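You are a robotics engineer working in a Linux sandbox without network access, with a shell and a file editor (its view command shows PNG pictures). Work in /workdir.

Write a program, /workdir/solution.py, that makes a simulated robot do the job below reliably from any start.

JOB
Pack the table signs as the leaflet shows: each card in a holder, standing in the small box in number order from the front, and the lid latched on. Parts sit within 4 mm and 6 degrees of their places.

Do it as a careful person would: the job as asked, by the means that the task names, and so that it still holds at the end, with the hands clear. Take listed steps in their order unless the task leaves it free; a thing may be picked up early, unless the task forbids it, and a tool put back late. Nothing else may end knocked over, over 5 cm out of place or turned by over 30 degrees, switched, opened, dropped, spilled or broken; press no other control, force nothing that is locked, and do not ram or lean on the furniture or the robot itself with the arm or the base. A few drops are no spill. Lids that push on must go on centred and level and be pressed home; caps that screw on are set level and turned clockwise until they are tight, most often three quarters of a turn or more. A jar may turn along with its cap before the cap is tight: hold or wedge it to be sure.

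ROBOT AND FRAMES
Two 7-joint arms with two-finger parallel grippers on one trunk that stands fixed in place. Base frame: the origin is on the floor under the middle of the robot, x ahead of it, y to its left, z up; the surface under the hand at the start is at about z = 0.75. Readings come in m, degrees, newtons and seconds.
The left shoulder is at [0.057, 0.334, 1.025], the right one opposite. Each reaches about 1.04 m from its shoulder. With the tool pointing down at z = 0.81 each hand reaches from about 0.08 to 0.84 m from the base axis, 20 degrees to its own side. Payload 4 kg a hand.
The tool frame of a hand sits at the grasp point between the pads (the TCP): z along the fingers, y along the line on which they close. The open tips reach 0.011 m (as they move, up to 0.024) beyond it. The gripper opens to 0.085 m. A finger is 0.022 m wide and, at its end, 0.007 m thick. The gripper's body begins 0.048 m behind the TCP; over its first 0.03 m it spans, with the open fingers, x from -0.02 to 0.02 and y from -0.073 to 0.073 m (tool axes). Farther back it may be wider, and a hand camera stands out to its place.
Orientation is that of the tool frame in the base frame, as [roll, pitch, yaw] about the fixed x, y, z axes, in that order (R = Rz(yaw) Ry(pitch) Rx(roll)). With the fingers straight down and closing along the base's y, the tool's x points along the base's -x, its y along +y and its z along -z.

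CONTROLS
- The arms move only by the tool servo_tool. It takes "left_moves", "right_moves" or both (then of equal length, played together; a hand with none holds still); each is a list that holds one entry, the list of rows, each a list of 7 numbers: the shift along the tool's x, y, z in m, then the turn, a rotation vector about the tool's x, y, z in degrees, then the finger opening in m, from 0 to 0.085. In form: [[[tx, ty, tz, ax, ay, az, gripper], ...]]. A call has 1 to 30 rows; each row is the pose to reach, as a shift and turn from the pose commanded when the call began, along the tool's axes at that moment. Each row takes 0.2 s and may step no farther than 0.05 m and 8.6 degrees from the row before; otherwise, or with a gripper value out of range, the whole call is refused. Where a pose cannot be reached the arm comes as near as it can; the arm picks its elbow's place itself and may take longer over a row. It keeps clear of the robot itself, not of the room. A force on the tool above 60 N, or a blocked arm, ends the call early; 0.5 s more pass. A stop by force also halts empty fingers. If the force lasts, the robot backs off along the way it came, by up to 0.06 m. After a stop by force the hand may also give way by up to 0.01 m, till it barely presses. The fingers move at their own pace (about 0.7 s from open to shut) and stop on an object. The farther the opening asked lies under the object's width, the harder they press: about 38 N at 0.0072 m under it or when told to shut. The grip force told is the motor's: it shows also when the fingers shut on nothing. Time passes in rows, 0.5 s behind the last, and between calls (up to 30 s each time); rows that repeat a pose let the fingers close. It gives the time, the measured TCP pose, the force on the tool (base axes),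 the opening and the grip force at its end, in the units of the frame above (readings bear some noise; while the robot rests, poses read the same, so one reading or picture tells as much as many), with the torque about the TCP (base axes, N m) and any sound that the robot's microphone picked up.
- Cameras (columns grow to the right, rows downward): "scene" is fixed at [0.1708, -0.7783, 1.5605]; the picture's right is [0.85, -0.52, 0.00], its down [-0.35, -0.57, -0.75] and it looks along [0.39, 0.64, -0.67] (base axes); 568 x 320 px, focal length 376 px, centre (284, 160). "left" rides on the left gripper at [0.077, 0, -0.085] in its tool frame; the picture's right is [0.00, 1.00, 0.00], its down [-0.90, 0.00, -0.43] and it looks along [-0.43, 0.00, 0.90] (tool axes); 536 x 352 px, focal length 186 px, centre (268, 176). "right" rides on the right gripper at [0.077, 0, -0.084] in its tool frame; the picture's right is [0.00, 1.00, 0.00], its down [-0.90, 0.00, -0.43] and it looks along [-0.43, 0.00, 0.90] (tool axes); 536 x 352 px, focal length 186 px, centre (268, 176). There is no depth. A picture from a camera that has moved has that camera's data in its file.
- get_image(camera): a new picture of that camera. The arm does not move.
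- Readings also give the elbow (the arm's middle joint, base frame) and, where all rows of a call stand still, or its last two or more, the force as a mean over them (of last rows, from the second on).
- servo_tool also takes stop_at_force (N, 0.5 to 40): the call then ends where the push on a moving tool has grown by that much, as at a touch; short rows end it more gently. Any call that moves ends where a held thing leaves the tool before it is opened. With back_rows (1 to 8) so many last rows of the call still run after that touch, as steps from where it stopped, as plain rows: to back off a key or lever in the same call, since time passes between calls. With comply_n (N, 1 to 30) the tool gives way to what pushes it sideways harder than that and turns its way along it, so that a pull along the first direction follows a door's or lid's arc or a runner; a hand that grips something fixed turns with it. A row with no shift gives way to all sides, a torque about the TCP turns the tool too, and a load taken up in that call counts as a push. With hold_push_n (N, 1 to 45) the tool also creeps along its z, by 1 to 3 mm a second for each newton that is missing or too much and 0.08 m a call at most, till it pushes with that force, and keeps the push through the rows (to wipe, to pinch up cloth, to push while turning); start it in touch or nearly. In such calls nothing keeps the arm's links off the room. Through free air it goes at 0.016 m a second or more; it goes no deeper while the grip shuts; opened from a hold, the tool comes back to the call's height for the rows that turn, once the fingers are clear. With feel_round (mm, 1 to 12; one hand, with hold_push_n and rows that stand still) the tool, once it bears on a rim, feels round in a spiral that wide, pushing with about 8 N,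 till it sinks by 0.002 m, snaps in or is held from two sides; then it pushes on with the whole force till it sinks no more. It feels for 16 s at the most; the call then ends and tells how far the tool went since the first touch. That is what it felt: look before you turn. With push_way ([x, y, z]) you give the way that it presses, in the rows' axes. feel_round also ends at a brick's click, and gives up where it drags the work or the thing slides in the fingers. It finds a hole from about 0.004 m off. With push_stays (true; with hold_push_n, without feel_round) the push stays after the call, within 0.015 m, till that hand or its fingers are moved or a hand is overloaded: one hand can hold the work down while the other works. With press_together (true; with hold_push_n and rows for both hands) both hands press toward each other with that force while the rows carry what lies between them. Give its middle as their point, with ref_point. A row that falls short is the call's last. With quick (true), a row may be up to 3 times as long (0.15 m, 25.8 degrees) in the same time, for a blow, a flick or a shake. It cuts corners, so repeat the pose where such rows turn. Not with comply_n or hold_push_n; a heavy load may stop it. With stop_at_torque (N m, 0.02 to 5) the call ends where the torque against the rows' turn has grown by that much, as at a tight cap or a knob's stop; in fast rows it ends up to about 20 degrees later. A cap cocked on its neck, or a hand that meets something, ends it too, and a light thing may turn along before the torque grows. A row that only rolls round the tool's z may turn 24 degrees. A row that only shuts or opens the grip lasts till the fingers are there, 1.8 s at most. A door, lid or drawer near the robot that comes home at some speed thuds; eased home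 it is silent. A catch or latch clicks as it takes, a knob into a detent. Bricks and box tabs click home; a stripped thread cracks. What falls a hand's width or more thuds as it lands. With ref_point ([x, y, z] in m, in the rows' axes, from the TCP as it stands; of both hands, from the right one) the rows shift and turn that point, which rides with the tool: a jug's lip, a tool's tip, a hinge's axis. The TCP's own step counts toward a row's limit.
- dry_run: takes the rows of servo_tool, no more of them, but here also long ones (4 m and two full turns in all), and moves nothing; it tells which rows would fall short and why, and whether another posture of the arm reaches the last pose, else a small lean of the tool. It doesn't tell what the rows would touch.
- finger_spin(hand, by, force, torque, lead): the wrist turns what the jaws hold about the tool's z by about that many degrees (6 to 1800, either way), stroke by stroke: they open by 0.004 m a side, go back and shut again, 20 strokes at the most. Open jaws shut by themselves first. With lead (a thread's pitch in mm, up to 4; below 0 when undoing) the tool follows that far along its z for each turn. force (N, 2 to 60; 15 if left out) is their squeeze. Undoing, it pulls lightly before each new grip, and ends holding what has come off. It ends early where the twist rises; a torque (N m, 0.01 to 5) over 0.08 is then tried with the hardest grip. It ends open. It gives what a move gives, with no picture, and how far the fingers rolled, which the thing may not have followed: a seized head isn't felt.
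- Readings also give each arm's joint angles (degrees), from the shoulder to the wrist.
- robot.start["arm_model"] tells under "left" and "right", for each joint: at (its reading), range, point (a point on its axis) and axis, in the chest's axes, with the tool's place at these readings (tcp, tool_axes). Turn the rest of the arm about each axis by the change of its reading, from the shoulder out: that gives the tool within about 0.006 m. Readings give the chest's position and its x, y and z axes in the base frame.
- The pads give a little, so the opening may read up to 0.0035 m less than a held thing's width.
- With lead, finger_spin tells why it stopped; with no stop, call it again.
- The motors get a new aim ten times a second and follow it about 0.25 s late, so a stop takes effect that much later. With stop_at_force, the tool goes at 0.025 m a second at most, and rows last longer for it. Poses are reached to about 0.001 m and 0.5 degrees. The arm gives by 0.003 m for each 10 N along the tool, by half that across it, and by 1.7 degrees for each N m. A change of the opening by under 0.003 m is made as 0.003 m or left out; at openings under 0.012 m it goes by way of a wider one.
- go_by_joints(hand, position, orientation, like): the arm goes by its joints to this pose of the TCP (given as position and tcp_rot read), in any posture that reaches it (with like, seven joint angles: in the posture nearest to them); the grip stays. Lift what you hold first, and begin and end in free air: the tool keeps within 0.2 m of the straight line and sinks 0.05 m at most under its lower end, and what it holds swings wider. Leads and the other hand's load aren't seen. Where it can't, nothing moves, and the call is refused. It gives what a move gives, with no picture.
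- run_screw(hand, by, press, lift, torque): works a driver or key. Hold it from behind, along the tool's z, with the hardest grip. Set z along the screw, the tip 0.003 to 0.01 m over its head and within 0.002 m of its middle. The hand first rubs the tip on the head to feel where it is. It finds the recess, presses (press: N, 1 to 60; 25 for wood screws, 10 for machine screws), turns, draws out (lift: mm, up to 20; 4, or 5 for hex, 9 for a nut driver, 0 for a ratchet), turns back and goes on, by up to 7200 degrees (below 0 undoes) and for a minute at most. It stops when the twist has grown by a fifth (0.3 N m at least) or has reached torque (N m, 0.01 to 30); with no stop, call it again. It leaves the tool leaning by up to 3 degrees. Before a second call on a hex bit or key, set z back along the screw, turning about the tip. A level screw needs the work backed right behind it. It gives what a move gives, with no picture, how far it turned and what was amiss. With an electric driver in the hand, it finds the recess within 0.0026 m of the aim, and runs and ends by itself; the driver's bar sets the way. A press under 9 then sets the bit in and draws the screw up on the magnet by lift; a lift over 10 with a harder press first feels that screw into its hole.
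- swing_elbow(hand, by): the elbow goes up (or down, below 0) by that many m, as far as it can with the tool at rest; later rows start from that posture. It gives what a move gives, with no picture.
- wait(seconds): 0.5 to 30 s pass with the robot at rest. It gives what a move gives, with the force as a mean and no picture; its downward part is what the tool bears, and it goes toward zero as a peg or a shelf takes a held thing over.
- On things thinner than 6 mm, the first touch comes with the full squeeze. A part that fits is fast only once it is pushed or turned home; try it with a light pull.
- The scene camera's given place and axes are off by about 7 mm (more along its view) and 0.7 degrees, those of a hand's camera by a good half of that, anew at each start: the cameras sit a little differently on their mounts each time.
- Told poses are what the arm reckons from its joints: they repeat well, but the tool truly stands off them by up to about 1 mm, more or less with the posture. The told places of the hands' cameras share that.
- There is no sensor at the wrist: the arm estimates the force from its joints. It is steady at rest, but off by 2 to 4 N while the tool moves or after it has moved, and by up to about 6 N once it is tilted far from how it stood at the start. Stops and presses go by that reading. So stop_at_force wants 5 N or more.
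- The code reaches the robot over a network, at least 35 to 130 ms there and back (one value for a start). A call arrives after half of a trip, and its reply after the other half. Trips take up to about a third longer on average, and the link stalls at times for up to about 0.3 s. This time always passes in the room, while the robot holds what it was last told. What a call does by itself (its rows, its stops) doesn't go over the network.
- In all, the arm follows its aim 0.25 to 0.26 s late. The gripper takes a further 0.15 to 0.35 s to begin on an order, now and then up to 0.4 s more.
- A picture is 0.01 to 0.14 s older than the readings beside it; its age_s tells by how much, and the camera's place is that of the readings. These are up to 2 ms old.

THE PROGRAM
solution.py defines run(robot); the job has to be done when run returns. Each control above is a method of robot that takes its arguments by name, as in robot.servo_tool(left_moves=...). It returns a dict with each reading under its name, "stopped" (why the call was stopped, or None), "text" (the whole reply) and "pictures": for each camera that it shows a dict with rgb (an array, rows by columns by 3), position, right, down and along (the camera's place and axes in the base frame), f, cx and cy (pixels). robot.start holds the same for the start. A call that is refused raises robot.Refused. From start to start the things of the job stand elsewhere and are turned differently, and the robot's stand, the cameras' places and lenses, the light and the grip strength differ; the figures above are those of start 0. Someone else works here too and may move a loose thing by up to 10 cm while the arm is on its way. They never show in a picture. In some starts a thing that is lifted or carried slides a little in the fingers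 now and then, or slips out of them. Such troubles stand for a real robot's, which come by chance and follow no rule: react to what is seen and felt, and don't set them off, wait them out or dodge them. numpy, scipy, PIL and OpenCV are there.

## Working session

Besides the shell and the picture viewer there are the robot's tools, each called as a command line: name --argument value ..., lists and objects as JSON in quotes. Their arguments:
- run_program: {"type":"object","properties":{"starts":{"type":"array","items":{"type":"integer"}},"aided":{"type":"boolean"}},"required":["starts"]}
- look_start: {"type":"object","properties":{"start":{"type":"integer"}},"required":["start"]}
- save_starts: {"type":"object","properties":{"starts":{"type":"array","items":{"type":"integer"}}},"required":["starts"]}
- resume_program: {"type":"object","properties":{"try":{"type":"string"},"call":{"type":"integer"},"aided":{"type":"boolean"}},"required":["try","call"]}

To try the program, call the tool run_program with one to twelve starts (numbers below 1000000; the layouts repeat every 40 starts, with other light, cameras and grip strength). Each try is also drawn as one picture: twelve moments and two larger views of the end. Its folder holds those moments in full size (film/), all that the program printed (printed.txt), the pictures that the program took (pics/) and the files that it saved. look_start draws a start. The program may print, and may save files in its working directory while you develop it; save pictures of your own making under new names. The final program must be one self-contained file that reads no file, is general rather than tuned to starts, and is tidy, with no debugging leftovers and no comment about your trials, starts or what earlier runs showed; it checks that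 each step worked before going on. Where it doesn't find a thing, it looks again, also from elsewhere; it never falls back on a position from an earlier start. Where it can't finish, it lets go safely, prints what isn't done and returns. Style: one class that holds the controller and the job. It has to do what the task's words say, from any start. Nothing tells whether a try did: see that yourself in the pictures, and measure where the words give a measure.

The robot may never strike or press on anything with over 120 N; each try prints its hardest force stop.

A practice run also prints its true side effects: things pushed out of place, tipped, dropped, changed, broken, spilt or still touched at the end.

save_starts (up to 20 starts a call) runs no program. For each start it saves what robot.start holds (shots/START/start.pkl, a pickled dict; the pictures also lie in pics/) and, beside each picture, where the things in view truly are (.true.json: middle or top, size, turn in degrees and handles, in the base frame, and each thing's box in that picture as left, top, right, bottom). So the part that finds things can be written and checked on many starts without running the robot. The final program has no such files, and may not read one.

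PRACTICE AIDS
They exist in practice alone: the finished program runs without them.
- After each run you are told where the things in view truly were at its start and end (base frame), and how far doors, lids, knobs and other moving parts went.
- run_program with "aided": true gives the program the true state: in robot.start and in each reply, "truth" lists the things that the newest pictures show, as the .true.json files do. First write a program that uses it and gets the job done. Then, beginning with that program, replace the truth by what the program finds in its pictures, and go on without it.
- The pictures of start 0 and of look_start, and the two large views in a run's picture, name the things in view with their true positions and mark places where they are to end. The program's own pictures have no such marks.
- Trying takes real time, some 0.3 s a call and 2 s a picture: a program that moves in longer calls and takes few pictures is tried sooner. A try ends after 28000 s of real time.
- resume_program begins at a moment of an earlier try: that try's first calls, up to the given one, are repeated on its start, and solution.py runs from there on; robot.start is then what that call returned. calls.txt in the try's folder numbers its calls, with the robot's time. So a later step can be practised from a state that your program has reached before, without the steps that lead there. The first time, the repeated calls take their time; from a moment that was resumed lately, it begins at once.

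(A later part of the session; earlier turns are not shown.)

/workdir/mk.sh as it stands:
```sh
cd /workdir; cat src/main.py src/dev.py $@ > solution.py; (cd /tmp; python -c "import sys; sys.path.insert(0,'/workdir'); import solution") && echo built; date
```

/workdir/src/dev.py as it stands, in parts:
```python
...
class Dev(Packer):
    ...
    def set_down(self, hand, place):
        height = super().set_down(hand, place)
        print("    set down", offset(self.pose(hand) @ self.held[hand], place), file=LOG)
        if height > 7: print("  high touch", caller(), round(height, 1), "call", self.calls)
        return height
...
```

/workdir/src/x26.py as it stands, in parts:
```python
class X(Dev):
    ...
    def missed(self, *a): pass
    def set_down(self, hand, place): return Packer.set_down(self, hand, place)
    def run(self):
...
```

```bash
cd /workdir; sed -i 's/def set_down(self, hand, place):/def set_down(self, hand, place, *a):/; s/height = super().set_down(hand, place)/height = super().set_down(hand, place, *a)/' src/dev.py; sed -i 's/def set_down(self, hand, place): return Packer.set_down(self, hand, place)/def set_down(self, hand, place, *a): return Packer.set_down(self, hand, place, *a)/' src/x26.py; sh mk.sh
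```

```text
built
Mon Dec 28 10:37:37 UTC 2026
```

run_program --starts '[160]' --aided true

```text
start 160: the program ran to its end; ended at 459 s after 273 calls; force stops 0; side effects: none; picture: runs/107_start160/film.png
truly, at the start (base frame, m): small clear box middle [0.541, -0.086, 0.797], turned -88.0 degrees; lid with the black handle middle [0.522, -0.376, 0.769], turned 48.0 degrees; acrylic sign holder middle [0.411, 0.137, 0.781], turned -90.0 degrees; red table card middle [0.538, 0.329, 0.791], turned -10.0 degrees; acrylic sign holder middle [0.51, 0.139, 0.781], turned -88.0 degrees; yellow table card middle [0.528, 0.27, 0.791], turned -10.0 degrees; acrylic sign holder middle [0.58, 0.132, 0.781], turned -93.0 degrees; green table card middle [0.543, 0.359, 0.791], turned -10.0 degrees; acrylic sign holder middle [0.701, 0.138, 0.781], turned -62.0 degrees; blue table card middle [0.532, 0.296, 0.791], turned -10.0 degrees; right latch of the small box middle [0.545, -0.2, 0.81], turned to 158.0 degrees (shut 0.0, open 158.0); left latch of the small box middle [0.537, 0.027, 0.81], turned to 158.0 degrees (shut 0.0, open 158.0); card rack middle [0.535, 0.313, 0.76], turned -10.0 degrees; marker pack middle [0.465, 0.435, 0.759], turned -3.0 degrees; red timer middle [0.615, 0.435, 0.759], turned -95.0 degrees; table sign leaflet middle [0.759, -0.29, 0.895], turned -90.0 degrees
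truly, at the end (base frame, m): small clear box middle [0.541, -0.087, 0.797], turned -88.0 degrees; lid with the black handle middle [0.542, -0.087, 0.85], turned 91.0 degrees; acrylic sign holder middle [0.521, -0.087, 0.785], turned -88.0 degrees; red table card middle [0.48, -0.089, 0.793], turned -88.0 degrees; acrylic sign holder middle [0.602, -0.085, 0.785], turned -88.0 degrees; yellow table card middle [0.521, -0.088, 0.793], turned -88.0 degrees; acrylic sign holder middle [0.48, -0.089, 0.785], turned -88.0 degrees; green table card middle [0.561, -0.085, 0.793], turned -88.0 degrees; acrylic sign holder middle [0.561, -0.086, 0.785], turned -88.0 degrees; blue table card middle [0.602, -0.084, 0.793], turned -88.0 degrees; marker pack middle [0.465, 0.435, 0.759], turned -3.0 degrees; brown kit box left front ear middle [0.417, 0.591, 0.751], turned to -0.0 degrees (shut 90.0, open 0.0); brown kit box inner wall middle [0.54, 0.531, 0.751], turned to -0.0 degrees (shut 90.0, open 0.0); brown kit box wall top middle [0.54, 0.56, 0.751], turned to -0.0 degrees (shut 90.0, open 0.0); brown kit box front wall middle [0.54, 0.59, 0.751], turned to -0.0 degrees (shut 90.0, open 0.0); red timer middle [0.615, 0.435, 0.759], turned -95.0 degrees
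truly, parts that move: right latch of the small box turns from 0 (shut) to 158 (open) degrees: 158 at the start, -0 to 158 on the way, -0 at the end; left latch of the small box turns from 0 (shut) to 158 (open) degrees: 158 at the start, -0 to 158 on the way, -0 at the end; brown kit box inner wall turns from 90 (shut) to 0 (open) degrees: -0 at the start, -0 to -0 on the way, -0 at the end; brown kit box left front ear turns from 90 (shut) to 0 (open) degrees: -0 at the start, -0 to -0 on the way, -0 at the end; brown kit box wall top turns from 90 (shut) to 0 (open) degrees: -0 at the start, -0 to -0 on the way, -0 at the end; brown kit box front wall turns from 90 (shut) to 0 (open) degrees: -0 at the start, -0 to -0 on the way, -0 at the end; brown kit box right front ear turns from 90 (shut) to 0 (open) degrees: -0 at the start, -0 to -0 on the way, -0 at the end
  (call 8, picture 0)
The signs are packed and latched in.
t 458.9 calls 273 pictures 76
```

run_program --starts '[170,171,172,173,174,175,176,177,178,179]' --aided true

```text
start 170: the program ran to its end; ended at 1024 s after 544 calls; force stops 1, the hardest at 60 N; side effects: none; picture: runs/108_start170/film.png
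truly, at the start (base frame, m): small clear box middle [0.637, -0.207, 0.797], turned -96.0 degrees; lid with the black handle middle [0.617, -0.466, 0.769], turned 91.0 degrees; acrylic sign holder middle [0.495, 0.044, 0.781], turned -87.0 degrees; red table card middle [0.589, 0.211, 0.791], turned 3.0 degrees; acrylic sign holder middle [0.59, 0.024, 0.781], turned -88.0 degrees; yellow table card middle [0.592, 0.151, 0.791], turned 3.0 degrees; acrylic sign holder middle [0.676, 0.04, 0.781], turned -83.0 degrees; green table card middle [0.588, 0.241, 0.791], turned 3.0 degrees; acrylic sign holder middle [0.784, 0.066, 0.781], turned -104.0 degrees; blue table card middle [0.591, 0.178, 0.791], turned 3.0 degrees; right latch of the small box middle [0.625, -0.32, 0.81], turned to 158.0 degrees (shut 0.0, open 158.0); left latch of the small box middle [0.65, -0.094, 0.81], turned to 158.0 degrees (shut 0.0, open 158.0); card rack middle [0.59, 0.195, 0.76], turned 3.0 degrees; marker pack middle [0.565, 0.335, 0.759], turned -3.0 degrees; table sign leaflet middle [0.858, -0.39, 0.895], turned -90.0 degrees
truly, at the end (base frame, m): small clear box middle [0.64, -0.208, 0.797], turned -97.0 degrees; lid with the black handle middle [0.641, -0.207, 0.85], turned 83.0 degrees; acrylic sign holder middle [0.621, -0.206, 0.785], turned -97.0 degrees; red table card middle [0.581, -0.2, 0.793], turned -97.0 degrees; acrylic sign holder middle [0.701, -0.215, 0.785], turned -97.0 degrees; yellow table card middle [0.62, -0.206, 0.793], turned -97.0 degrees; acrylic sign holder middle [0.58, -0.201, 0.785], turned -97.0 degrees; green table card middle [0.661, -0.212, 0.793], turned -97.0 degrees; acrylic sign holder middle [0.661, -0.211, 0.785], turned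 -97.0 degrees; blue table card middle [0.701, -0.214, 0.793], turned -97.0 degrees; brown kit box left front ear middle [0.517, 0.491, 0.751], turned to -0.0 degrees (shut 90.0, open 0.0); brown kit box left side middle [0.517, 0.613, 0.751], turned to 0.0 degrees (shut 90.0, open 0.0); right latch of the small box middle [0.627, -0.315, 0.84], turned to -0.0 degrees (shut 0.0, open 158.0); brown kit box front wall middle [0.64, 0.49, 0.751], turned to -0.0 degrees (shut 90.0, open 0.0); brown kit box inner wall middle [0.64, 0.431, 0.751], turned to -0.0 degrees (shut 90.0, open 0.0); brown kit box middle [0.64, 0.613, 0.751], turned 0.0 degrees
truly, parts that move: right latch of the small box turns from 0 (shut) to 158 (open) degrees: 158 at the start, -0 to 158 on the way, -0 at the end; left latch of the small box turns from 0 (shut) to 158 (open) degrees: 158 at the start, -0 to 158 on the way, -0 at the end; brown kit box inner wall turns from 90 (shut) to 0 (open) degrees: -0 at the start, -0 to -0 on the way, -0 at the end; brown kit box wall top turns from 90 (shut) to 0 (open) degrees: -0 at the start, -0 to -0 on the way, -0 at the end; brown kit box left front ear turns from 90 (shut) to 0 (open) degrees: -0 at the start, -0 to -0 on the way, -0 at the end; brown kit box left side turns from 90 (shut) to 0 (open) degrees: 0 at the start, 0 to 0 on the way, 0 at the end; brown kit box front wall turns from 90 (shut) to 0 (open) degrees: -0 at the start, -0 to -0 on the way, -0 at the end
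  (call 8, picture 0)
Trouble: the lid does not sit on the box.
  (call 296, picture 78)
Trouble: the lid does not sit on the box.
  (call 309, picture 84)
Trouble: the lid does not sit on the box.
  (call 322, picture 90)
Trouble: the lid does not sit on the box.
  (call 335, picture 96)
Trouble: the lid does not sit on the box.
  (call 348, picture 102)
Trouble: the lid does not sit on the box.
  (call 361, picture 108)
Trouble: the lid does not sit on the box.
  (call 374, picture 114)
Trouble: the lid does not sit on the box.
  (call 387, picture 120)
Trouble: the lid does not sit on the box.
  (call 400, picture 126)
Trouble: the lid does not sit on the box.
  (call 413, picture 132)
  high touch put_back 11.1 call 435
  (call 442, picture 141)
The signs are packed and latched in.
t 1023.6 calls 544 pictures 171

start 171: the program ran to its end; ended at 3024 s after 1035 calls; force stops 1, the hardest at 60 N; side effects: none; picture: runs/108_start171/film.png
truly, at the start (base frame, m): small clear box middle [0.671, -0.1, 0.797], turned -82.0 degrees; lid with the black handle middle [0.686, -0.395, 0.769], turned 18.0 degrees; acrylic sign holder middle [0.543, 0.168, 0.781], turned -93.0 degrees; red table card middle [0.657, 0.337, 0.791], turned 6.0 degrees; acrylic sign holder middle [0.641, 0.119, 0.781], turned -102.0 degrees; yellow table card middle [0.663, 0.278, 0.791], turned 6.0 degrees; acrylic sign holder middle [0.715, 0.162, 0.781], turned -87.0 degrees; green table card middle [0.654, 0.367, 0.791], turned 6.0 degrees; acrylic sign holder middle [0.899, 0.064, 0.781], turned -61.0 degrees; blue table card middle [0.66, 0.304, 0.791], turned 6.0 degrees; left latch of the small box middle [0.655, 0.012, 0.81], turned to 158.0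 degrees (shut 0.0, open 158.0); right latch of the small box middle [0.687, -0.212, 0.81], turned to 158.0 degrees (shut 0.0, open 158.0); card rack middle [0.659, 0.32, 0.76], turned 6.0 degrees; marker pack middle [0.615, 0.435, 0.759], turned -3.0 degrees
truly, at the end (base frame, m): small clear box middle [0.647, -0.122, 0.797], turned -77.0 degrees; lid with the black handle middle [0.697, -0.296, 0.827], turned 17.0 degrees; acrylic sign holder middle [0.626, -0.127, 0.785], turned -77.0 degrees; red table card middle [0.587, -0.137, 0.793], turned -77.0 degrees; acrylic sign holder middle [0.707, -0.109, 0.785], turned -77.0 degrees; yellow table card middle [0.626, -0.127, 0.793], turned -77.0 degrees; acrylic sign holder middle [0.587, -0.136, 0.785], turned -77.0 degrees; green table card middle [0.666, -0.118, 0.793], turned -77.0 degrees; acrylic sign holder middle [0.667, -0.118, 0.785], turned -77.0 degrees; blue table card middle [0.707, -0.11, 0.793], turned -77.0 degrees; brown kit box left front ear middle [0.567, 0.591, 0.751], turned to -0.0 degrees (shut 90.0, open 0.0); marker pack middle [0.615, 0.435, 0.759], turned -3.0 degrees; brown kit box inner wall middle [0.69, 0.531, 0.751], turned to -0.0 degrees (shut 90.0, open 0.0); brown kit box left side middle [0.567, 0.713, 0.751], turned to 0.0 degrees (shut 90.0, open 0.0); brown kit box wall top middle [0.69, 0.56, 0.751], turned to -0.0 degrees (shut 90.0, open 0.0); brown kit box front wall middle [0.69, 0.59, 0.751], turned to -0.0 degrees (shut 90.0, open 0.0)
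truly, parts that move: left latch of the small box turns from 0 (shut) to 158 (open) degrees: 158 at the start, 65.1 to 158 on the way, 68.5 at the end; right latch of the small box turns from 0 (shut) to 158 (open) degrees: 158 at the start, 8.1 to 158 on the way, 9.1 at the end; brown kit box inner wall turns from 90 (shut) to 0 (open) degrees: -0 at the start, -0 to -0 on the way, -0 at the end; brown kit box left front ear turns from 90 (shut) to 0 (open) degrees: -0 at the start, -0 to -0 on the way, -0 at the end; brown kit box left side turns from 90 (shut) to 0 (open) degrees: 0 at the start, 0 to 0 on the way, 0 at the end; brown kit box wall top turns from 90 (shut) to 0 (open) degrees: -0 at the start, -0 to -0 on the way, -0 at the end; brown kit box front wall turns from 90 (shut) to 0 (open) degrees: -0 at the start, -0 to -0 on the way, -0 at the end
all 717
  high touch put_back 56.2 call 718
Trouble: the lid is not to be seen.
  (call 725, picture 214)
Trouble: the lid is not to be seen.
  (call 738, picture 220)
  MISS put_back right [  1.7   8.1 -17.7  -0.6   0.8   0.8] [ 696.6 -302.4  824.2    0.3   -0.    17.8] [-13.  60. -39.  56.  35.  73.  -3.] call 760
  high touch put_back 56.0 call 761
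  (call 768, picture 229)
Trouble: the lid is not to be seen.
  (call 781, picture 235)
  MISS put_back right [  1.5   8.  -18.5  -0.6   0.7   0.5] [ 696.3 -302.2  823.2   -0.2    0.1   17.6] [-12.  60. -37.  56.  34.  73.  -2.] call 804
  high touch put_back 56.4 call 805
  (call 812, picture 244)
  MISS put_back right [  2.5   7.4 -17.8  -0.5   1.    0.6] [ 697.  -302.2  823.8    0.2    0.1   17.7] [-13.  60. -38.  56.  35.  73.  -3.] call 834
  high touch put_back 56.1 call 835
Trouble: the lid is not to be seen.
  (call 842, picture 253)
Trouble: the lid is not to be seen.
  (call 855, picture 259)
Trouble: the lid is not where it was seen.
  (call 870, picture 266)
  MISS put_back right [  2.2   6.5 -18.1  -0.6   0.9   0.4] [ 696.1 -302.5  824.1    0.2    0.    17.5] [-14.  61. -42.  56.  38.  74.  -4.] call 892
  high touch put_back 56.2 call 893
Trouble: the lid is not to be seen.
  (call 900, picture 275)
Trouble: the lid is not to be seen.
  (call 913, picture 281)
  MISS put_back right [  2.1   6.8 -18.2  -0.7   0.9   0.6] [ 696.7 -302.1  823.3   -0.1    0.1   17.6] [-12.  60. -38.  56.  35.  73.  -3.] call 936
  high touch put_back 56.2 call 937
Trouble: the lid is not to be seen.
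  (call 944, picture 290)
  MISS approach right [ 0.2 -0.4 -5.5  0.1  0.1  0.1] [ 707.1 -323.5  825.2   25.5    0.1   12.7] [-23.  74. -52.  38.  25.  86.   9.] call 962
  MISS take_lid right [-0.2 -0.3  5.7 -0.2 -0.  -0.1] [ 678.  -351.4  965.7   26.    -0.2   12.5] [-26.  63. -55.  36.  21.  97.   8.] call 965
  MISS put_back right [  2.5   5.9 -11.6  -0.2   0.6   0.3] [ 696.9 -302.5  829.7    0.5   -0.4   17.7] [-14.  61. -42.  56.  37.  74.  -4.] call 968
  high touch put_back 50.0 call 969
  (call 976, picture 299)
  MISS put_back right [  1.    6.4 -16.6  -0.5   0.5   0.4] [ 696.1 -302.4  823.7   -0.1    0.1   17.8] [-14.  62. -44.  56.  40.  75.  -5.] call 998
  high touch put_back 54.9 call 999
  (call 1006, picture 308)
Trouble: the lid is not where it was seen.
  (call 1021, picture 315)
Trouble: the lid is not to be seen.
Not done: the lid lies askew, nor what comes after that.
t 3024.0 calls 1035 pictures 321

start 172: the program ran to its end; ended at 474 s after 276 calls; force stops 0; side effects: none; picture: runs/108_start172/film.png
truly, at the start (base frame, m): small clear box middle [0.601, -0.08, 0.797], turned -88.0 degrees; lid with the black handle middle [0.623, -0.382, 0.769], turned 168.0 degrees; acrylic sign holder middle [0.515, 0.155, 0.781], turned -100.0 degrees; red table card middle [0.564, 0.339, 0.791], turned -5.0 degrees; acrylic sign holder middle [0.586, 0.142, 0.781], turned -94.0 degrees; yellow table card middle [0.558, 0.28, 0.791], turned -5.0 degrees; acrylic sign holder middle [0.658, 0.127, 0.781], turned -80.0 degrees; green table card middle [0.567, 0.369, 0.791], turned -5.0 degrees; acrylic sign holder middle [0.851, 0.093, 0.781], turned -120.0 degrees; blue table card middle [0.561, 0.306, 0.791], turned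 -5.0 degrees; right latch of the small box middle [0.605, -0.194, 0.81], turned to 158.0 degrees (shut 0.0, open 158.0); left latch of the small box middle [0.596, 0.033, 0.81], turned to 158.0 degrees (shut 0.0, open 158.0); card rack middle [0.562, 0.323, 0.76], turned -5.0 degrees; marker pack middle [0.565, 0.435, 0.759], turned -3.0 degrees
truly, at the end (base frame, m): small clear box middle [0.601, -0.08, 0.797], turned -87.0 degrees; lid with the black handle middle [0.6, -0.081, 0.85], turned -87.0 degrees; acrylic sign holder middle [0.58, -0.081, 0.785], turned -87.0 degrees; red table card middle [0.539, -0.083, 0.793], turned -87.0 degrees; acrylic sign holder middle [0.662, -0.078, 0.785], turned -87.0 degrees; yellow table card middle [0.58, -0.082, 0.793], turned -87.0 degrees; acrylic sign holder middle [0.539, -0.084, 0.785], turned -87.0 degrees; green table card middle [0.62, -0.079, 0.793], turned -87.0 degrees; acrylic sign holder middle [0.621, -0.079, 0.785], turned -87.0 degrees; blue table card middle [0.662, -0.077, 0.793], turned -87.0 degrees; marker pack middle [0.565, 0.435, 0.759], turned -3.0 degrees; brown kit box left front ear middle [0.517, 0.591, 0.751], turned to -0.0 degrees (shut 90.0, open 0.0); card rack middle [0.563, 0.337, 0.76], turned -5.0 degrees; brown kit box inner wall middle [0.64, 0.531, 0.751], turned to -0.0 degrees (shut 90.0, open 0.0); brown kit box wall top middle [0.64, 0.56, 0.751], turned to -0.0 degrees (shut 90.0, open 0.0); brown kit box front wall middle [0.64, 0.59, 0.751], turned to -0.0 degrees (shut 90.0, open 0.0)
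truly, parts that move: right latch of the small box turns from 0 (shut) to 158 (open) degrees: 158 at the start, -0 to 158 on the way, -0 at the end; left latch of the small box turns from 0 (shut) to 158 (open) degrees: 158 at the start, -0 to 158 on the way, -0 at the end; brown kit box inner wall turns from 90 (shut) to 0 (open) degrees: -0 at the start, -0 to -0 on the way, -0 at the end; brown kit box left front ear turns from 90 (shut) to 0 (open) degrees: -0 at the start, -0 to -0 on the way, -0 at the end; brown kit box wall top turns from 90 (shut) to 0 (open) degrees: -0 at the start, -0 to -0 on the way, -0 at the end; brown kit box front wall turns from 90 (shut) to 0 (open) degrees: -0 at the start, -0 to -0 on the way, -0 at the end
  (call 8, picture 0)
The signs are packed and latched in.
t 473.8 calls 276 pictures 76

start 173: the program ran to its end; ended at 541 s after 306 calls; force stops 0; side effects: none; picture: runs/108_start173/film.png
truly, at the start (base frame, m): small clear box middle [0.638, -0.224, 0.797], turned -98.0 degrees; lid with the black handle middle [0.595, -0.502, 0.769], turned 91.0 degrees; acrylic sign holder middle [0.493, 0.04, 0.781], turned -86.0 degrees; red table card middle [0.681, 0.215, 0.791], turned -5.0 degrees; acrylic sign holder middle [0.595, 0.003, 0.781], turned -93.0 degrees; yellow table card middle [0.677, 0.156, 0.791], turned -5.0 degrees; acrylic sign holder middle [0.678, 0.0, 0.781], turned -85.0 degrees; green table card middle [0.684, 0.245, 0.791], turned -5.0 degrees; acrylic sign holder middle [0.831, 0.019, 0.781], turned -61.0 degrees; blue table card middle [0.679, 0.182, 0.791], turned -5.0 degrees; left latch of the small box middle [0.654, -0.111, 0.81], turned to 158.0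 degrees (shut 0.0, open 158.0); right latch of the small box middle [0.621, -0.336, 0.81], turned to 158.0 degrees (shut 0.0, open 158.0); brown kit box left front ear middle [0.517, 0.491, 0.751], turned to -0.0 degrees (shut 90.0, open 0.0); brown kit box left side middle [0.517, 0.613, 0.751], turned to 0.0 degrees (shut 90.0, open 0.0)
truly, at the end (base frame, m): small clear box middle [0.64, -0.224, 0.797], turned -99.0 degrees; lid with the black handle middle [0.64, -0.224, 0.85], turned 81.0 degrees; acrylic sign holder middle [0.619, -0.22, 0.785], turned -99.0 degrees; red table card middle [0.579, -0.214, 0.793], turned -99.0 degrees; acrylic sign holder middle [0.7, -0.233, 0.785], turned -99.0 degrees; yellow table card middle [0.619, -0.219, 0.793], turned -99.0 degrees; acrylic sign holder middle [0.579, -0.215, 0.785], turned -99.0 degrees; green table card middle [0.66, -0.225, 0.793], turned -99.0 degrees; acrylic sign holder middle [0.66, -0.226, 0.785], turned -99.0 degrees; blue table card middle [0.7, -0.233, 0.793], turned -99.0 degrees; right latch of the small box middle [0.623, -0.33, 0.84], turned to 0.0 degrees (shut 0.0, open 158.0); marker pack middle [0.565, 0.335, 0.759], turned -3.0 degrees; brown kit box front wall middle [0.64, 0.49, 0.751], turned to -0.0 degrees (shut 90.0, open 0.0); brown kit box wall top middle [0.64, 0.46, 0.751], turned to -0.0 degrees (shut 90.0, open 0.0); brown kit box inner wall middle [0.64, 0.431, 0.751], turned to -0.0 degrees (shut 90.0, open 0.0); red timer middle [0.715, 0.335, 0.759], turned -95.0 degrees
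truly, parts that move: left latch of the small box turns from 0 (shut) to 158 (open) degrees: 158 at the start, -0 to 158 on the way, -0 at the end; right latch of the small box turns from 0 (shut) to 158 (open) degrees: 158 at the start, -0 to 158 on the way, 0 at the end; brown kit box left front ear turns from 90 (shut) to 0 (open) degrees: -0 at the start, -0 to -0 on the way, -0 at the end; brown kit box left side turns from 90 (shut) to 0 (open) degrees: 0 at the start, 0 to 0 on the way, 0 at the end; brown kit box front wall turns from 90 (shut) to 0 (open) degrees: -0 at the start, -0 to -0 on the way, -0 at the end; brown kit box wall top turns from 90 (shut) to 0 (open) degrees: -0 at the start, -0 to -0 on the way, -0 at the end; brown kit box inner wall turns from 90 (shut) to 0 (open) degrees: -0 at the start, -0 to -0 on the way, -0 at the end
  (call 8, picture 0)
Trouble: the holder is not where it was seen.
  (call 63, picture 17)
The signs are packed and latched in.
t 541.0 calls 306 pictures 86

start 174: the program ran to its end; ended at 524 s after 306 calls; force stops 0; side effects: none; picture: runs/108_start174/film.png
truly, at the start (base frame, m): small clear box middle [0.681, -0.114, 0.797], turned -87.0 degrees; lid with the black handle middle [0.662, -0.43, 0.769], turned -95.0 degrees; acrylic sign holder middle [0.543, 0.151, 0.781], turned -89.0 degrees; red table card middle [0.677, 0.314, 0.791], turned -3.0 degrees; acrylic sign holder middle [0.636, 0.097, 0.781], turned -92.0 degrees; yellow table card middle [0.674, 0.254, 0.791], turned -3.0 degrees; acrylic sign holder middle [0.705, 0.134, 0.781], turned -94.0 degrees; green table card middle [0.678, 0.344, 0.791], turned -3.0 degrees; acrylic sign holder middle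 [0.885, 0.09, 0.781], turned -64.0 degrees; blue table card middle [0.675, 0.28, 0.791], turned -3.0 degrees; card rack middle [0.676, 0.297, 0.76], turned -3.0 degrees; marker pack middle [0.615, 0.435, 0.759], turned -3.0 degrees; right latch of the small box middle [0.687, -0.228, 0.81], turned to 158.0 degrees (shut 0.0, open 158.0); left latch of the small box middle [0.675, -0.001, 0.81], turned to 158.0 degrees (shut 0.0, open 158.0)
truly, at the end (base frame, m): small clear box middle [0.683, -0.116, 0.797], turned -88.0 degrees; lid with the black handle middle [0.683, -0.118, 0.85], turned -88.0 degrees; acrylic sign holder middle [0.662, -0.116, 0.785], turned -88.0 degrees; red table card middle [0.621, -0.118, 0.793], turned -88.0 degrees; acrylic sign holder middle [0.745, -0.114, 0.785], turned -88.0 degrees; yellow table card middle [0.662, -0.117, 0.793], turned -88.0 degrees; acrylic sign holder middle [0.621, -0.118, 0.785], turned -88.0 degrees; green table card middle [0.703, -0.115, 0.793], turned -88.0 degrees; acrylic sign holder middle [0.703, -0.114, 0.785], turned -88.0 degrees; blue table card middle [0.745, -0.114, 0.793], turned -88.0 degrees; brown kit box left front ear middle [0.567, 0.591, 0.751], turned to -0.0 degrees (shut 90.0, open 0.0); marker pack middle [0.615, 0.435, 0.759], turned -3.0 degrees; brown kit box inner wall middle [0.69, 0.531, 0.751], turned to -0.0 degrees (shut 90.0, open 0.0); brown kit box left side middle [0.567, 0.713, 0.751], turned to 0.0 degrees (shut 90.0, open 0.0); brown kit box wall top middle [0.69, 0.56, 0.751], turned to -0.0 degrees (shut 90.0, open 0.0); brown kit box front wall middle [0.69, 0.59, 0.751], turned to -0.0 degrees (shut 90.0, open 0.0)
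truly, parts that move: right latch of the small box turns from 0 (shut) to 158 (open) degrees: 158 at the start, -0 to 158 on the way, -0 at the end; left latch of the small box turns from 0 (shut) to 158 (open) degrees: 158 at the start, -0 to 158 on the way, -0 at the end; brown kit box inner wall turns from 90 (shut) to 0 (open) degrees: -0 at the start, -0 to -0 on the way, -0 at the end; brown kit box left front ear turns from 90 (shut) to 0 (open) degrees: -0 at the start, -0 to -0 on the way, -0 at the end; brown kit box left side turns from 90 (shut) to 0 (open) degrees: 0 at the start, 0 to 0 on the way, 0 at the end; brown kit box wall top turns from 90 (shut) to 0 (open) degrees: -0 at the start, -0 to -0 on the way, -0 at the end; brown kit box front wall turns from 90 (shut) to 0 (open) degrees: -0 at the start, -0 to -0 on the way, -0 at the end
  (call 8, picture 0)
  (call 101, picture 25)
The signs are packed and latched in.
t 523.5 calls 306 pictures 86

start 175: the program ran to its end; ended at 543 s after 312 calls; force stops 0; side effects: none; picture: runs/108_start175/film.png
truly, at the start (base frame, m): small clear box middle [0.643, -0.09, 0.797], turned -95.0 degrees; lid with the black handle middle [0.627, -0.37, 0.769], turned -77.0 degrees; acrylic sign holder middle [0.512, 0.156, 0.781], turned -77.0 degrees; red table card middle [0.563, 0.342, 0.791], turned -4.0 degrees; acrylic sign holder middle [0.598, 0.163, 0.781], turned -92.0 degrees; yellow table card middle [0.559, 0.282, 0.791], turned -4.0 degrees; acrylic sign holder middle [0.679, 0.163, 0.781], turned -95.0 degrees; green table card middle [0.565, 0.372, 0.791], turned -4.0 degrees; acrylic sign holder middle [0.83, 0.089, 0.781], turned -105.0 degrees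; blue table card middle [0.56, 0.308, 0.791], turned -4.0 degrees; card rack middle [0.561, 0.325, 0.76], turned -4.0 degrees; marker pack middle [0.565, 0.435, 0.759], turned -3.0 degrees; red timer middle [0.715, 0.435, 0.759], turned -95.0 degrees; right latch of the small box middle [0.634, -0.203, 0.81], turned to 158.0 degrees (shut 0.0, open 158.0); brown kit box inner wall middle [0.64, 0.531, 0.751], turned to -0.0 degrees (shut 90.0, open 0.0); brown kit box left front ear middle [0.517, 0.591, 0.751], turned to -0.0 degrees (shut 90.0, open 0.0)
truly, at the end (base frame, m): small clear box middle [0.644, -0.085, 0.797], turned -94.0 degrees; lid with the black handle middle [0.643, -0.084, 0.85], turned -94.0 degrees; acrylic sign holder middle [0.624, -0.083, 0.785], turned -94.0 degrees; red table card middle [0.584, -0.079, 0.793], turned -95.0 degrees; acrylic sign holder middle [0.705, -0.089, 0.785], turned -94.0 degrees; yellow table card middle [0.624, -0.083, 0.793], turned -94.0 degrees; acrylic sign holder middle [0.583, -0.079, 0.785], turned -94.0 degrees; green table card middle [0.664, -0.085, 0.793], turned -94.0 degrees; acrylic sign holder middle [0.664, -0.085, 0.785], turned -94.0 degrees; blue table card middle [0.705, -0.089, 0.793], turned -94.0 degrees; marker pack middle [0.565, 0.435, 0.759], turned -3.0 degrees; brown kit box left front ear middle [0.517, 0.591, 0.751], turned to -0.0 degrees (shut 90.0, open 0.0); card rack middle [0.562, 0.32, 0.76], turned -3.0 degrees; brown kit box inner wall middle [0.64, 0.531, 0.751], turned to -0.0 degrees (shut 90.0, open 0.0); brown kit box wall top middle [0.64, 0.56, 0.751], turned to -0.0 degrees (shut 90.0, open 0.0); brown kit box front wall middle [0.64, 0.59, 0.751], turned to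 -0.0 degrees (shut 90.0, open 0.0)
truly, parts that move: right latch of the small box turns from 0 (shut) to 158 (open) degrees: 158 at the start, -0 to 158 on the way, 0 at the end; brown kit box inner wall turns from 90 (shut) to 0 (open) degrees: -0 at the start, -0 to -0 on the way, -0 at the end; brown kit box left front ear turns from 90 (shut) to 0 (open) degrees: -0 at the start, -0 to -0 on the way, -0 at the end; left latch of the small box turns from 0 (shut) to 158 (open) degrees: 158 at the start, -0 to 158 on the way, -0 at the end; brown kit box wall top turns from 90 (shut) to 0 (open) degrees: -0 at the start, -0 to -0 on the way, -0 at the end; brown kit box front wall turns from 90 (shut) to 0 (open) degrees: -0 at the start, -0 to -0 on the way, -0 at the end
  (call 8, picture 0)
  high touch seat 10.6 call 54
  MISS put_aside right [-4.8  2.7  1.7 -0.6 -0.2 -0.2] [593.7 -90.9 930.   11.3 -24.6  84. ] [-10.  53. -45.  67.   8.  69.  60.] call 58
  high touch put_aside 10.2 call 60
  (call 68, picture 16)
The signs are packed and latched in.
t 543.0 calls 312 pictures 87

start 176: the program ran to its end; ended at 720 s after 379 calls; force stops 0; side effects: none; picture: runs/108_start176/film.png
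truly, at the start (base frame, m): small clear box middle [0.682, -0.271, 0.797], turned -93.0 degrees; lid with the black handle middle [0.68, -0.542, 0.769], turned -178.0 degrees; acrylic sign holder middle [0.541, 0.022, 0.781], turned -92.0 degrees; red table card middle [0.697, 0.173, 0.791], turned -21.0 degrees; acrylic sign holder middle [0.627, -0.025, 0.781], turned 74.0 degrees; yellow table card middle [0.676, 0.117, 0.791], turned -21.0 degrees; acrylic sign holder middle [0.716, -0.043, 0.781], turned -100.0 degrees; green table card middle [0.707, 0.201, 0.791], turned -21.0 degrees; acrylic sign holder middle [0.892, -0.027, 0.781], turned -106.0 degrees; blue table card middle [0.685, 0.141, 0.791], turned -21.0 degrees; left latch of the small box middle [0.689, -0.158, 0.81], turned to 158.0 degrees (shut 0.0, open 158.0); right latch of the small box middle [0.675, -0.384, 0.81], turned to 158.0 degrees (shut 0.0, open 158.0); marker pack middle [0.615, 0.285, 0.759], turned -3.0 degrees; card rack middle [0.691, 0.157, 0.76], turned -21.0 degrees
truly, at the end (base frame, m): small clear box middle [0.683, -0.271, 0.797], turned -94.0 degrees; lid with the black handle middle [0.684, -0.27, 0.85], turned -94.0 degrees; acrylic sign holder middle [0.663, -0.268, 0.785], turned -94.0 degrees; red table card middle [0.622, -0.266, 0.793], turned -94.0 degrees; acrylic sign holder middle [0.744, -0.274, 0.785], turned 86.0 degrees; yellow table card middle [0.663, -0.268, 0.793], turned -94.0 degrees; acrylic sign holder middle [0.622, -0.266, 0.785], turned -94.0 degrees; green table card middle [0.704, -0.272, 0.793], turned -94.0 degrees; acrylic sign holder middle [0.704, -0.271, 0.785], turned -94.0 degrees; blue table card middle [0.744, -0.274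, 0.793], turned -94.0 degrees; brown kit box left front ear middle [0.567, 0.441, 0.751], turned to -0.0 degrees (shut 90.0, open 0.0); brown kit box left side middle [0.567, 0.563, 0.751], turned to 0.0 degrees (shut 90.0, open 0.0); right latch of the small box middle [0.676, -0.378, 0.84], turned to -0.0 degrees (shut 0.0, open 158.0); brown kit box left back ear middle [0.567, 0.686, 0.751], turned to 0.0 degrees (shut 90.0, open 0.0); brown kit box front wall middle [0.69, 0.44, 0.751], turned to -0.0 degrees (shut 90.0, open 0.0); brown kit box middle [0.69, 0.563, 0.751], turned 0.0 degrees
truly, parts that move: left latch of the small box turns from 0 (shut) to 158 (open) degrees: 158 at the start, -0 to 158 on the way, 0 at the end; right latch of the small box turns from 0 (shut) to 158 (open) degrees: 158 at the start, -0 to 158 on the way, -0 at the end; brown kit box left front ear turns from 90 (shut) to 0 (open) degrees: -0 at the start, -0 to -0 on the way, -0 at the end; brown kit box inner wall turns from 90 (shut) to 0 (open) degrees: -0 at the start, -0 to -0 on the way, -0 at the end; brown kit box wall top turns from 90 (shut) to 0 (open) degrees: -0 at the start, -0 to -0 on the way, -0 at the end; brown kit box front wall turns from 90 (shut) to 0 (open) degrees: -0 at the start, -0 to -0 on the way, -0 at the end; brown kit box left side turns from 90 (shut) to 0 (open) degrees: 0 at the start, 0 to 0 on the way, 0 at the end; brown kit box left back ear turns from 90 (shut) to 0 (open) degrees: 0 at the start, 0 to 0 on the way, 0 at the end
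  (call 8, picture 0)
Trouble: the left hand lost what it held.
  (call 171, picture 43)
  askew 0.36 [-3, 476, 40] 5 true [([-5, 474, 41], 0)] call 185 picture 49
Trouble: the left hand lost what it held.
  (call 238, picture 61)
  askew 0.42 [-16, 417, 40] 3 true [([-16, 418, 41], 4)] call 252 picture 67
The signs are packed and latched in.
t 719.9 calls 379 pictures 99

start 177: the program ran to its end; ended at 725 s after 395 calls; force stops 0; side effects: none; picture: runs/108_start177/film.png
truly, at the start (base frame, m): small clear box middle [0.573, -0.167, 0.797], turned -75.0 degrees; lid with the black handle middle [0.595, -0.46, 0.769], turned -84.0 degrees; acrylic sign holder middle [0.477, 0.143, 0.781], turned -84.0 degrees; red table card middle [0.686, 0.276, 0.791], turned -10.0 degrees; acrylic sign holder middle [0.541, 0.088, 0.781], turned -90.0 degrees; yellow table card middle [0.676, 0.217, 0.791], turned -10.0 degrees; acrylic sign holder middle [0.611, 0.076, 0.781], turned -91.0 degrees; green table card middle [0.691, 0.305, 0.791], turned -10.0 degrees; acrylic sign holder middle [0.694, 0.073, 0.781], turned -109.0 degrees; blue table card middle [0.68, 0.243, 0.791], turned -10.0 degrees; left latch of the small box middle [0.543, -0.057, 0.81], turned to 158.0 degrees (shut 0.0, open 158.0); right latch of the small box middle [0.602, -0.276, 0.81], turned to 158.0 degrees (shut 0.0, open 158.0); marker pack middle [0.515, 0.385, 0.759], turned -3.0 degrees; card rack middle [0.683, 0.259, 0.76], turned -10.0 degrees; table sign leaflet middle [0.806, -0.298, 0.895], turned -91.0 degrees; red timer middle [0.665, 0.385, 0.759], turned -95.0 degrees
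truly, at the end (base frame, m): small clear box middle [0.574, -0.177, 0.797], turned -75.0 degrees; lid with the black handle middle [0.573, -0.176, 0.85], turned -75.0 degrees; acrylic sign holder middle [0.514, -0.193, 0.785], turned -75.0 degrees; red table card middle [0.514, -0.193, 0.793], turned -75.0 degrees; acrylic sign holder middle [0.632, -0.161, 0.785], turned -75.0 degrees; yellow table card middle [0.554, -0.182, 0.793], turned -75.0 degrees; acrylic sign holder middle [0.593, -0.172, 0.785], turned -75.0 degrees; green table card middle [0.594, -0.172, 0.793], turned -75.0 degrees; acrylic sign holder middle [0.554, -0.181, 0.785], turned -75.0 degrees; blue table card middle [0.632, -0.162, 0.793], turned -75.0 degrees; right latch of the small box middle [0.602, -0.281, 0.84], turned to 0.0 degrees (shut 0.0, open 158.0); brown kit box middle [0.59, 0.663, 0.751], turned 0.0 degrees; brown kit box right side middle [0.713, 0.663, 0.751], turned to 0.0 degrees (shut 90.0, open 0.0); brown kit box back wall middle [0.59, 0.786, 0.751], turned to -0.0 degrees (shut 90.0, open 0.0); table sign leaflet middle [0.806, -0.298, 0.895], turned -91.0 degrees
truly, parts that move: left latch of the small box turns from 0 (shut) to 158 (open) degrees: 158 at the start, -0 to 158 on the way, -0 at the end; right latch of the small box turns from 0 (shut) to 158 (open) degrees: 158 at the start, -0 to 158 on the way, 0 at the end; brown kit box inner wall turns from 90 (shut) to 0 (open) degrees: -0 at the start, -0 to -0 on the way, -0 at the end; brown kit box wall top turns from 90 (shut) to 0 (open) degrees: -0 at the start, -0 to -0 on the way, -0 at the end; brown kit box left front ear turns from 90 (shut) to 0 (open) degrees: -0 at the start, -0 to -0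 on the way, -0 at the end; brown kit box front wall turns from 90 (shut) to 0 (open) degrees: -0 at the start, -0 to -0 on the way, -0 at the end; brown kit box left side turns from 90 (shut) to 0 (open) degrees: 0 at the start, 0 to 0 on the way, 0 at the end; brown kit box right front ear turns from 90 (shut) to 0 (open) degrees: -0 at the start, -0 to -0 on the way, -0 at the end
  (call 8, picture 0)
  high touch seat 7.8 call 34
  MISS put_aside right [-4.3 -3.5  6.1  1.3 -0.3  0. ] [ 623.2 -160.3  930.   -11.4   -0.4  106.1] [ -5.  42. -40.  78.  32.  60.  67.] call 38
  (call 48, picture 11)
  thud enter_bay call 91
Trouble: the right hand lost what it held.
  (call 91, picture 24)
  rescue [130.2 219.9  10.2] [96.   1.8 88.4] left [614.3  70.1 794.1  -6.   -1.8 -91.7] call 148 picture 42
  (call 167, picture 45)
Trouble: the right hand lost what it held.
  (call 335, picture 97)
The signs are packed and latched in.
t 724.5 calls 395 pictures 115

start 178: the program ran to its end; ended at 638 s after 361 calls; force stops 1, the hardest at 60 N; side effects: none; picture: runs/108_start178/film.png
truly, at the start (base frame, m): small clear box middle [0.609, -0.097, 0.797], turned -105.0 degrees; lid with the black handle middle [0.619, -0.389, 0.769], turned 112.0 degrees; acrylic sign holder middle [0.516, 0.153, 0.781], turned -76.0 degrees; red table card middle [0.754, 0.32, 0.791], turned -11.0 degrees; acrylic sign holder middle [0.6, 0.153, 0.781], turned -86.0 degrees; yellow table card middle [0.743, 0.261, 0.791], turned -11.0 degrees; acrylic sign holder middle [0.677, 0.129, 0.781], turned -95.0 degrees; green table card middle [0.759, 0.349, 0.791], turned -11.0 degrees; acrylic sign holder middle [0.808, 0.084, 0.781], turned -70.0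 degrees; blue table card middle [0.748, 0.286, 0.791], turned -11.0 degrees; right latch of the small box middle [0.58, -0.207, 0.81], turned to 158.0 degrees (shut 0.0, open 158.0); brown kit box left side middle [0.517, 0.713, 0.751], turned to 0.0 degrees (shut 90.0, open 0.0); brown kit box left front ear middle [0.517, 0.591, 0.751], turned to -0.0 degrees (shut 90.0, open 0.0); brown kit box left back ear middle [0.517, 0.836, 0.751], turned to 0.0 degrees (shut 90.0, open 0.0); left latch of the small box middle [0.639, 0.013, 0.81], turned to 158.0 degrees (shut 0.0, open 158.0); brown kit box middle [0.64, 0.713, 0.751], turned 0.0 degrees
truly, at the end (base frame, m): small clear box middle [0.607, -0.095, 0.797], turned -105.0 degrees; lid with the black handle middle [0.607, -0.095, 0.85], turned 75.0 degrees; acrylic sign holder middle [0.586, -0.091, 0.785], turned -104.0 degrees; red table card middle [0.548, -0.079, 0.793], turned -105.0 degrees; acrylic sign holder middle [0.666, -0.112, 0.785], turned -105.0 degrees; yellow table card middle [0.586, -0.091, 0.793], turned -104.0 degrees; acrylic sign holder middle [0.548, -0.079, 0.785], turned -105.0 degrees; green table card middle [0.625, -0.101, 0.793], turned -105.0 degrees; acrylic sign holder middle [0.625, -0.101, 0.785], turned -105.0 degrees; blue table card middle [0.665, -0.112, 0.793], turned -105.0 degrees; brown kit box front wall middle [0.64, 0.59, 0.751], turned to -0.0 degrees (shut 90.0, open 0.0); right latch of the small box middle [0.579, -0.199, 0.84], turned to -0.0 degrees (shut 0.0, open 158.0); brown kit box middle [0.64, 0.713, 0.751], turned 0.0 degrees; brown kit box right front ear middle [0.763, 0.591, 0.751], turned to -0.0 degrees (shut 90.0, open 0.0); card rack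 middle [0.752, 0.308, 0.76], turned -11.0 degrees
truly, parts that move: right latch of the small box turns from 0 (shut) to 158 (open) degrees: 158 at the start, 0 to 158 on the way, -0 at the end; brown kit box left side turns from 90 (shut) to 0 (open) degrees: 0 at the start, 0 to 0 on the way, 0 at the end; brown kit box left front ear turns from 90 (shut) to 0 (open) degrees: -0 at the start, -0 to -0 on the way, -0 at the end; brown kit box left back ear turns from 90 (shut) to 0 (open) degrees: 0 at the start, 0 to 0 on the way, 0 at the end; left latch of the small box turns from 0 (shut) to 158 (open) degrees: 158 at the start, -0 to 158 on the way, -0 at the end; brown kit box front wall turns from 90 (shut) to 0 (open) degrees: -0 at the start, -0 to -0 on the way, -0 at the end; brown kit box wall top turns from 90 (shut) to 0 (open) degrees: -0 at the start, -0 to -0 on the way, -0 at the end; brown kit box inner wall turns from 90 (shut) to 0 (open) degrees: -0 at the start, -0 to -0 on the way, -0 at the end
  (call 9, picture 0)
  high touch seat 16.5 call 75
  MISS put_aside right [ 0.4 -3.9  7.   1.2 -0.6 -0. ] [580.9 -94.3 930.   -1.2  -0.9  75.5] [  8.  45. -34.  69.  25.  72.  34.] call 79
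  high touch put_aside 15.8 call 81
  (call 89, picture 21)
  (call 141, picture 36)
The signs are packed and latched in.
t 637.7 calls 361 pictures 100

start 179: the program ran to its end; ended at 689 s after 367 calls; force stops 0; side effects: none; picture: runs/108_start179/film.png
truly, at the start (base frame, m): small clear box middle [0.698, -0.028, 0.797], turned -90.0 degrees; lid with the black handle middle [0.7, -0.315, 0.769], turned 11.0 degrees; acrylic sign holder middle [0.605, 0.18, 0.781], turned 77.0 degrees; red table card middle [0.646, 0.377, 0.791], turned 15.0 degrees; acrylic sign holder middle [0.687, 0.199, 0.781], turned -97.0 degrees; yellow table card middle [0.662, 0.319, 0.791], turned 15.0 degrees; acrylic sign holder middle [0.775, 0.23, 0.781], turned -97.0 degrees; green table card middle [0.638, 0.406, 0.791], turned 15.0 degrees; acrylic sign holder middle [0.953, 0.12, 0.781], turned -66.0 degrees; blue table card middle [0.655, 0.345, 0.791], turned 15.0 degrees; right latch of the small box middle [0.699, -0.142, 0.81], turned to 158.0 degrees (shut 0.0, open 158.0); card rack middle [0.651, 0.361, 0.76], turned 15.0 degrees; left latch of the small box middle [0.697, 0.085, 0.81], turned to 158.0 degrees (shut 0.0, open 158.0); marker pack middle [0.665, 0.485, 0.759], turned -3.0 degrees
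truly, at the end (base frame, m): small clear box middle [0.698, -0.028, 0.797], turned -90.0 degrees; lid with the black handle middle [0.698, -0.028, 0.85], turned 90.0 degrees; acrylic sign holder middle [0.678, -0.028, 0.785], turned 90.0 degrees; red table card middle [0.637, -0.028, 0.793], turned -90.0 degrees; acrylic sign holder middle [0.759, -0.027, 0.785], turned -90.0 degrees; yellow table card middle [0.678, -0.027, 0.793], turned -90.0 degrees; acrylic sign holder middle [0.637, -0.029, 0.785], turned -90.0 degrees; green table card middle [0.719, -0.028, 0.793], turned -90.0 degrees; acrylic sign holder middle [0.719, -0.028, 0.785], turned -90.0 degrees; blue table card middle [0.759, -0.026, 0.793], turned -90.0 degrees; marker pack middle [0.665, 0.485, 0.759], turned -3.0 degrees; brown kit box left front ear middle [0.617, 0.641, 0.751], turned to -0.0 degrees (shut 90.0, open 0.0); card rack middle [0.653, 0.355, 0.76], turned 17.0 degrees; brown kit box inner wall middle [0.74, 0.581, 0.751], turned to -0.0 degrees (shut 90.0, open 0.0); brown kit box wall top middle [0.74, 0.61, 0.751], turned to -0.0 degrees (shut 90.0, open 0.0); brown kit box left side middle [0.617, 0.763, 0.751], turned to 0.0 degrees (shut 90.0, open 0.0)
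truly, parts that move: right latch of the small box turns from 0 (shut) to 158 (open) degrees: 158 at the start, -0 to 158 on the way, -0 at the end; left latch of the small box turns from 0 (shut) to 158 (open) degrees: 158 at the start, -0 to 158 on the way, -0 at the end; brown kit box left front ear turns from 90 (shut) to 0 (open) degrees: -0 at the start, -0 to -0 on the way, -0 at the end; brown kit box inner wall turns from 90 (shut) to 0 (open) degrees: -0 at the start, -0 to -0 on the way, -0 at the end; brown kit box wall top turns from 90 (shut) to 0 (open) degrees: -0 at the start, -0 to -0 on the way, -0 at the end; brown kit box left side turns from 90 (shut) to 0 (open) degrees: 0 at the start, 0 to 0 on the way, 0 at the end; brown kit box front wall turns from 90 (shut) to 0 (open) degrees: -0 at the start, -0 to -0 on the way, -0 at the end
  (call 8, picture 0)
  (call 61, picture 15)
  (call 74, picture 21)
  (call 145, picture 39)
The signs are packed and latched in.
t 688.6 calls 367 pictures 103
```

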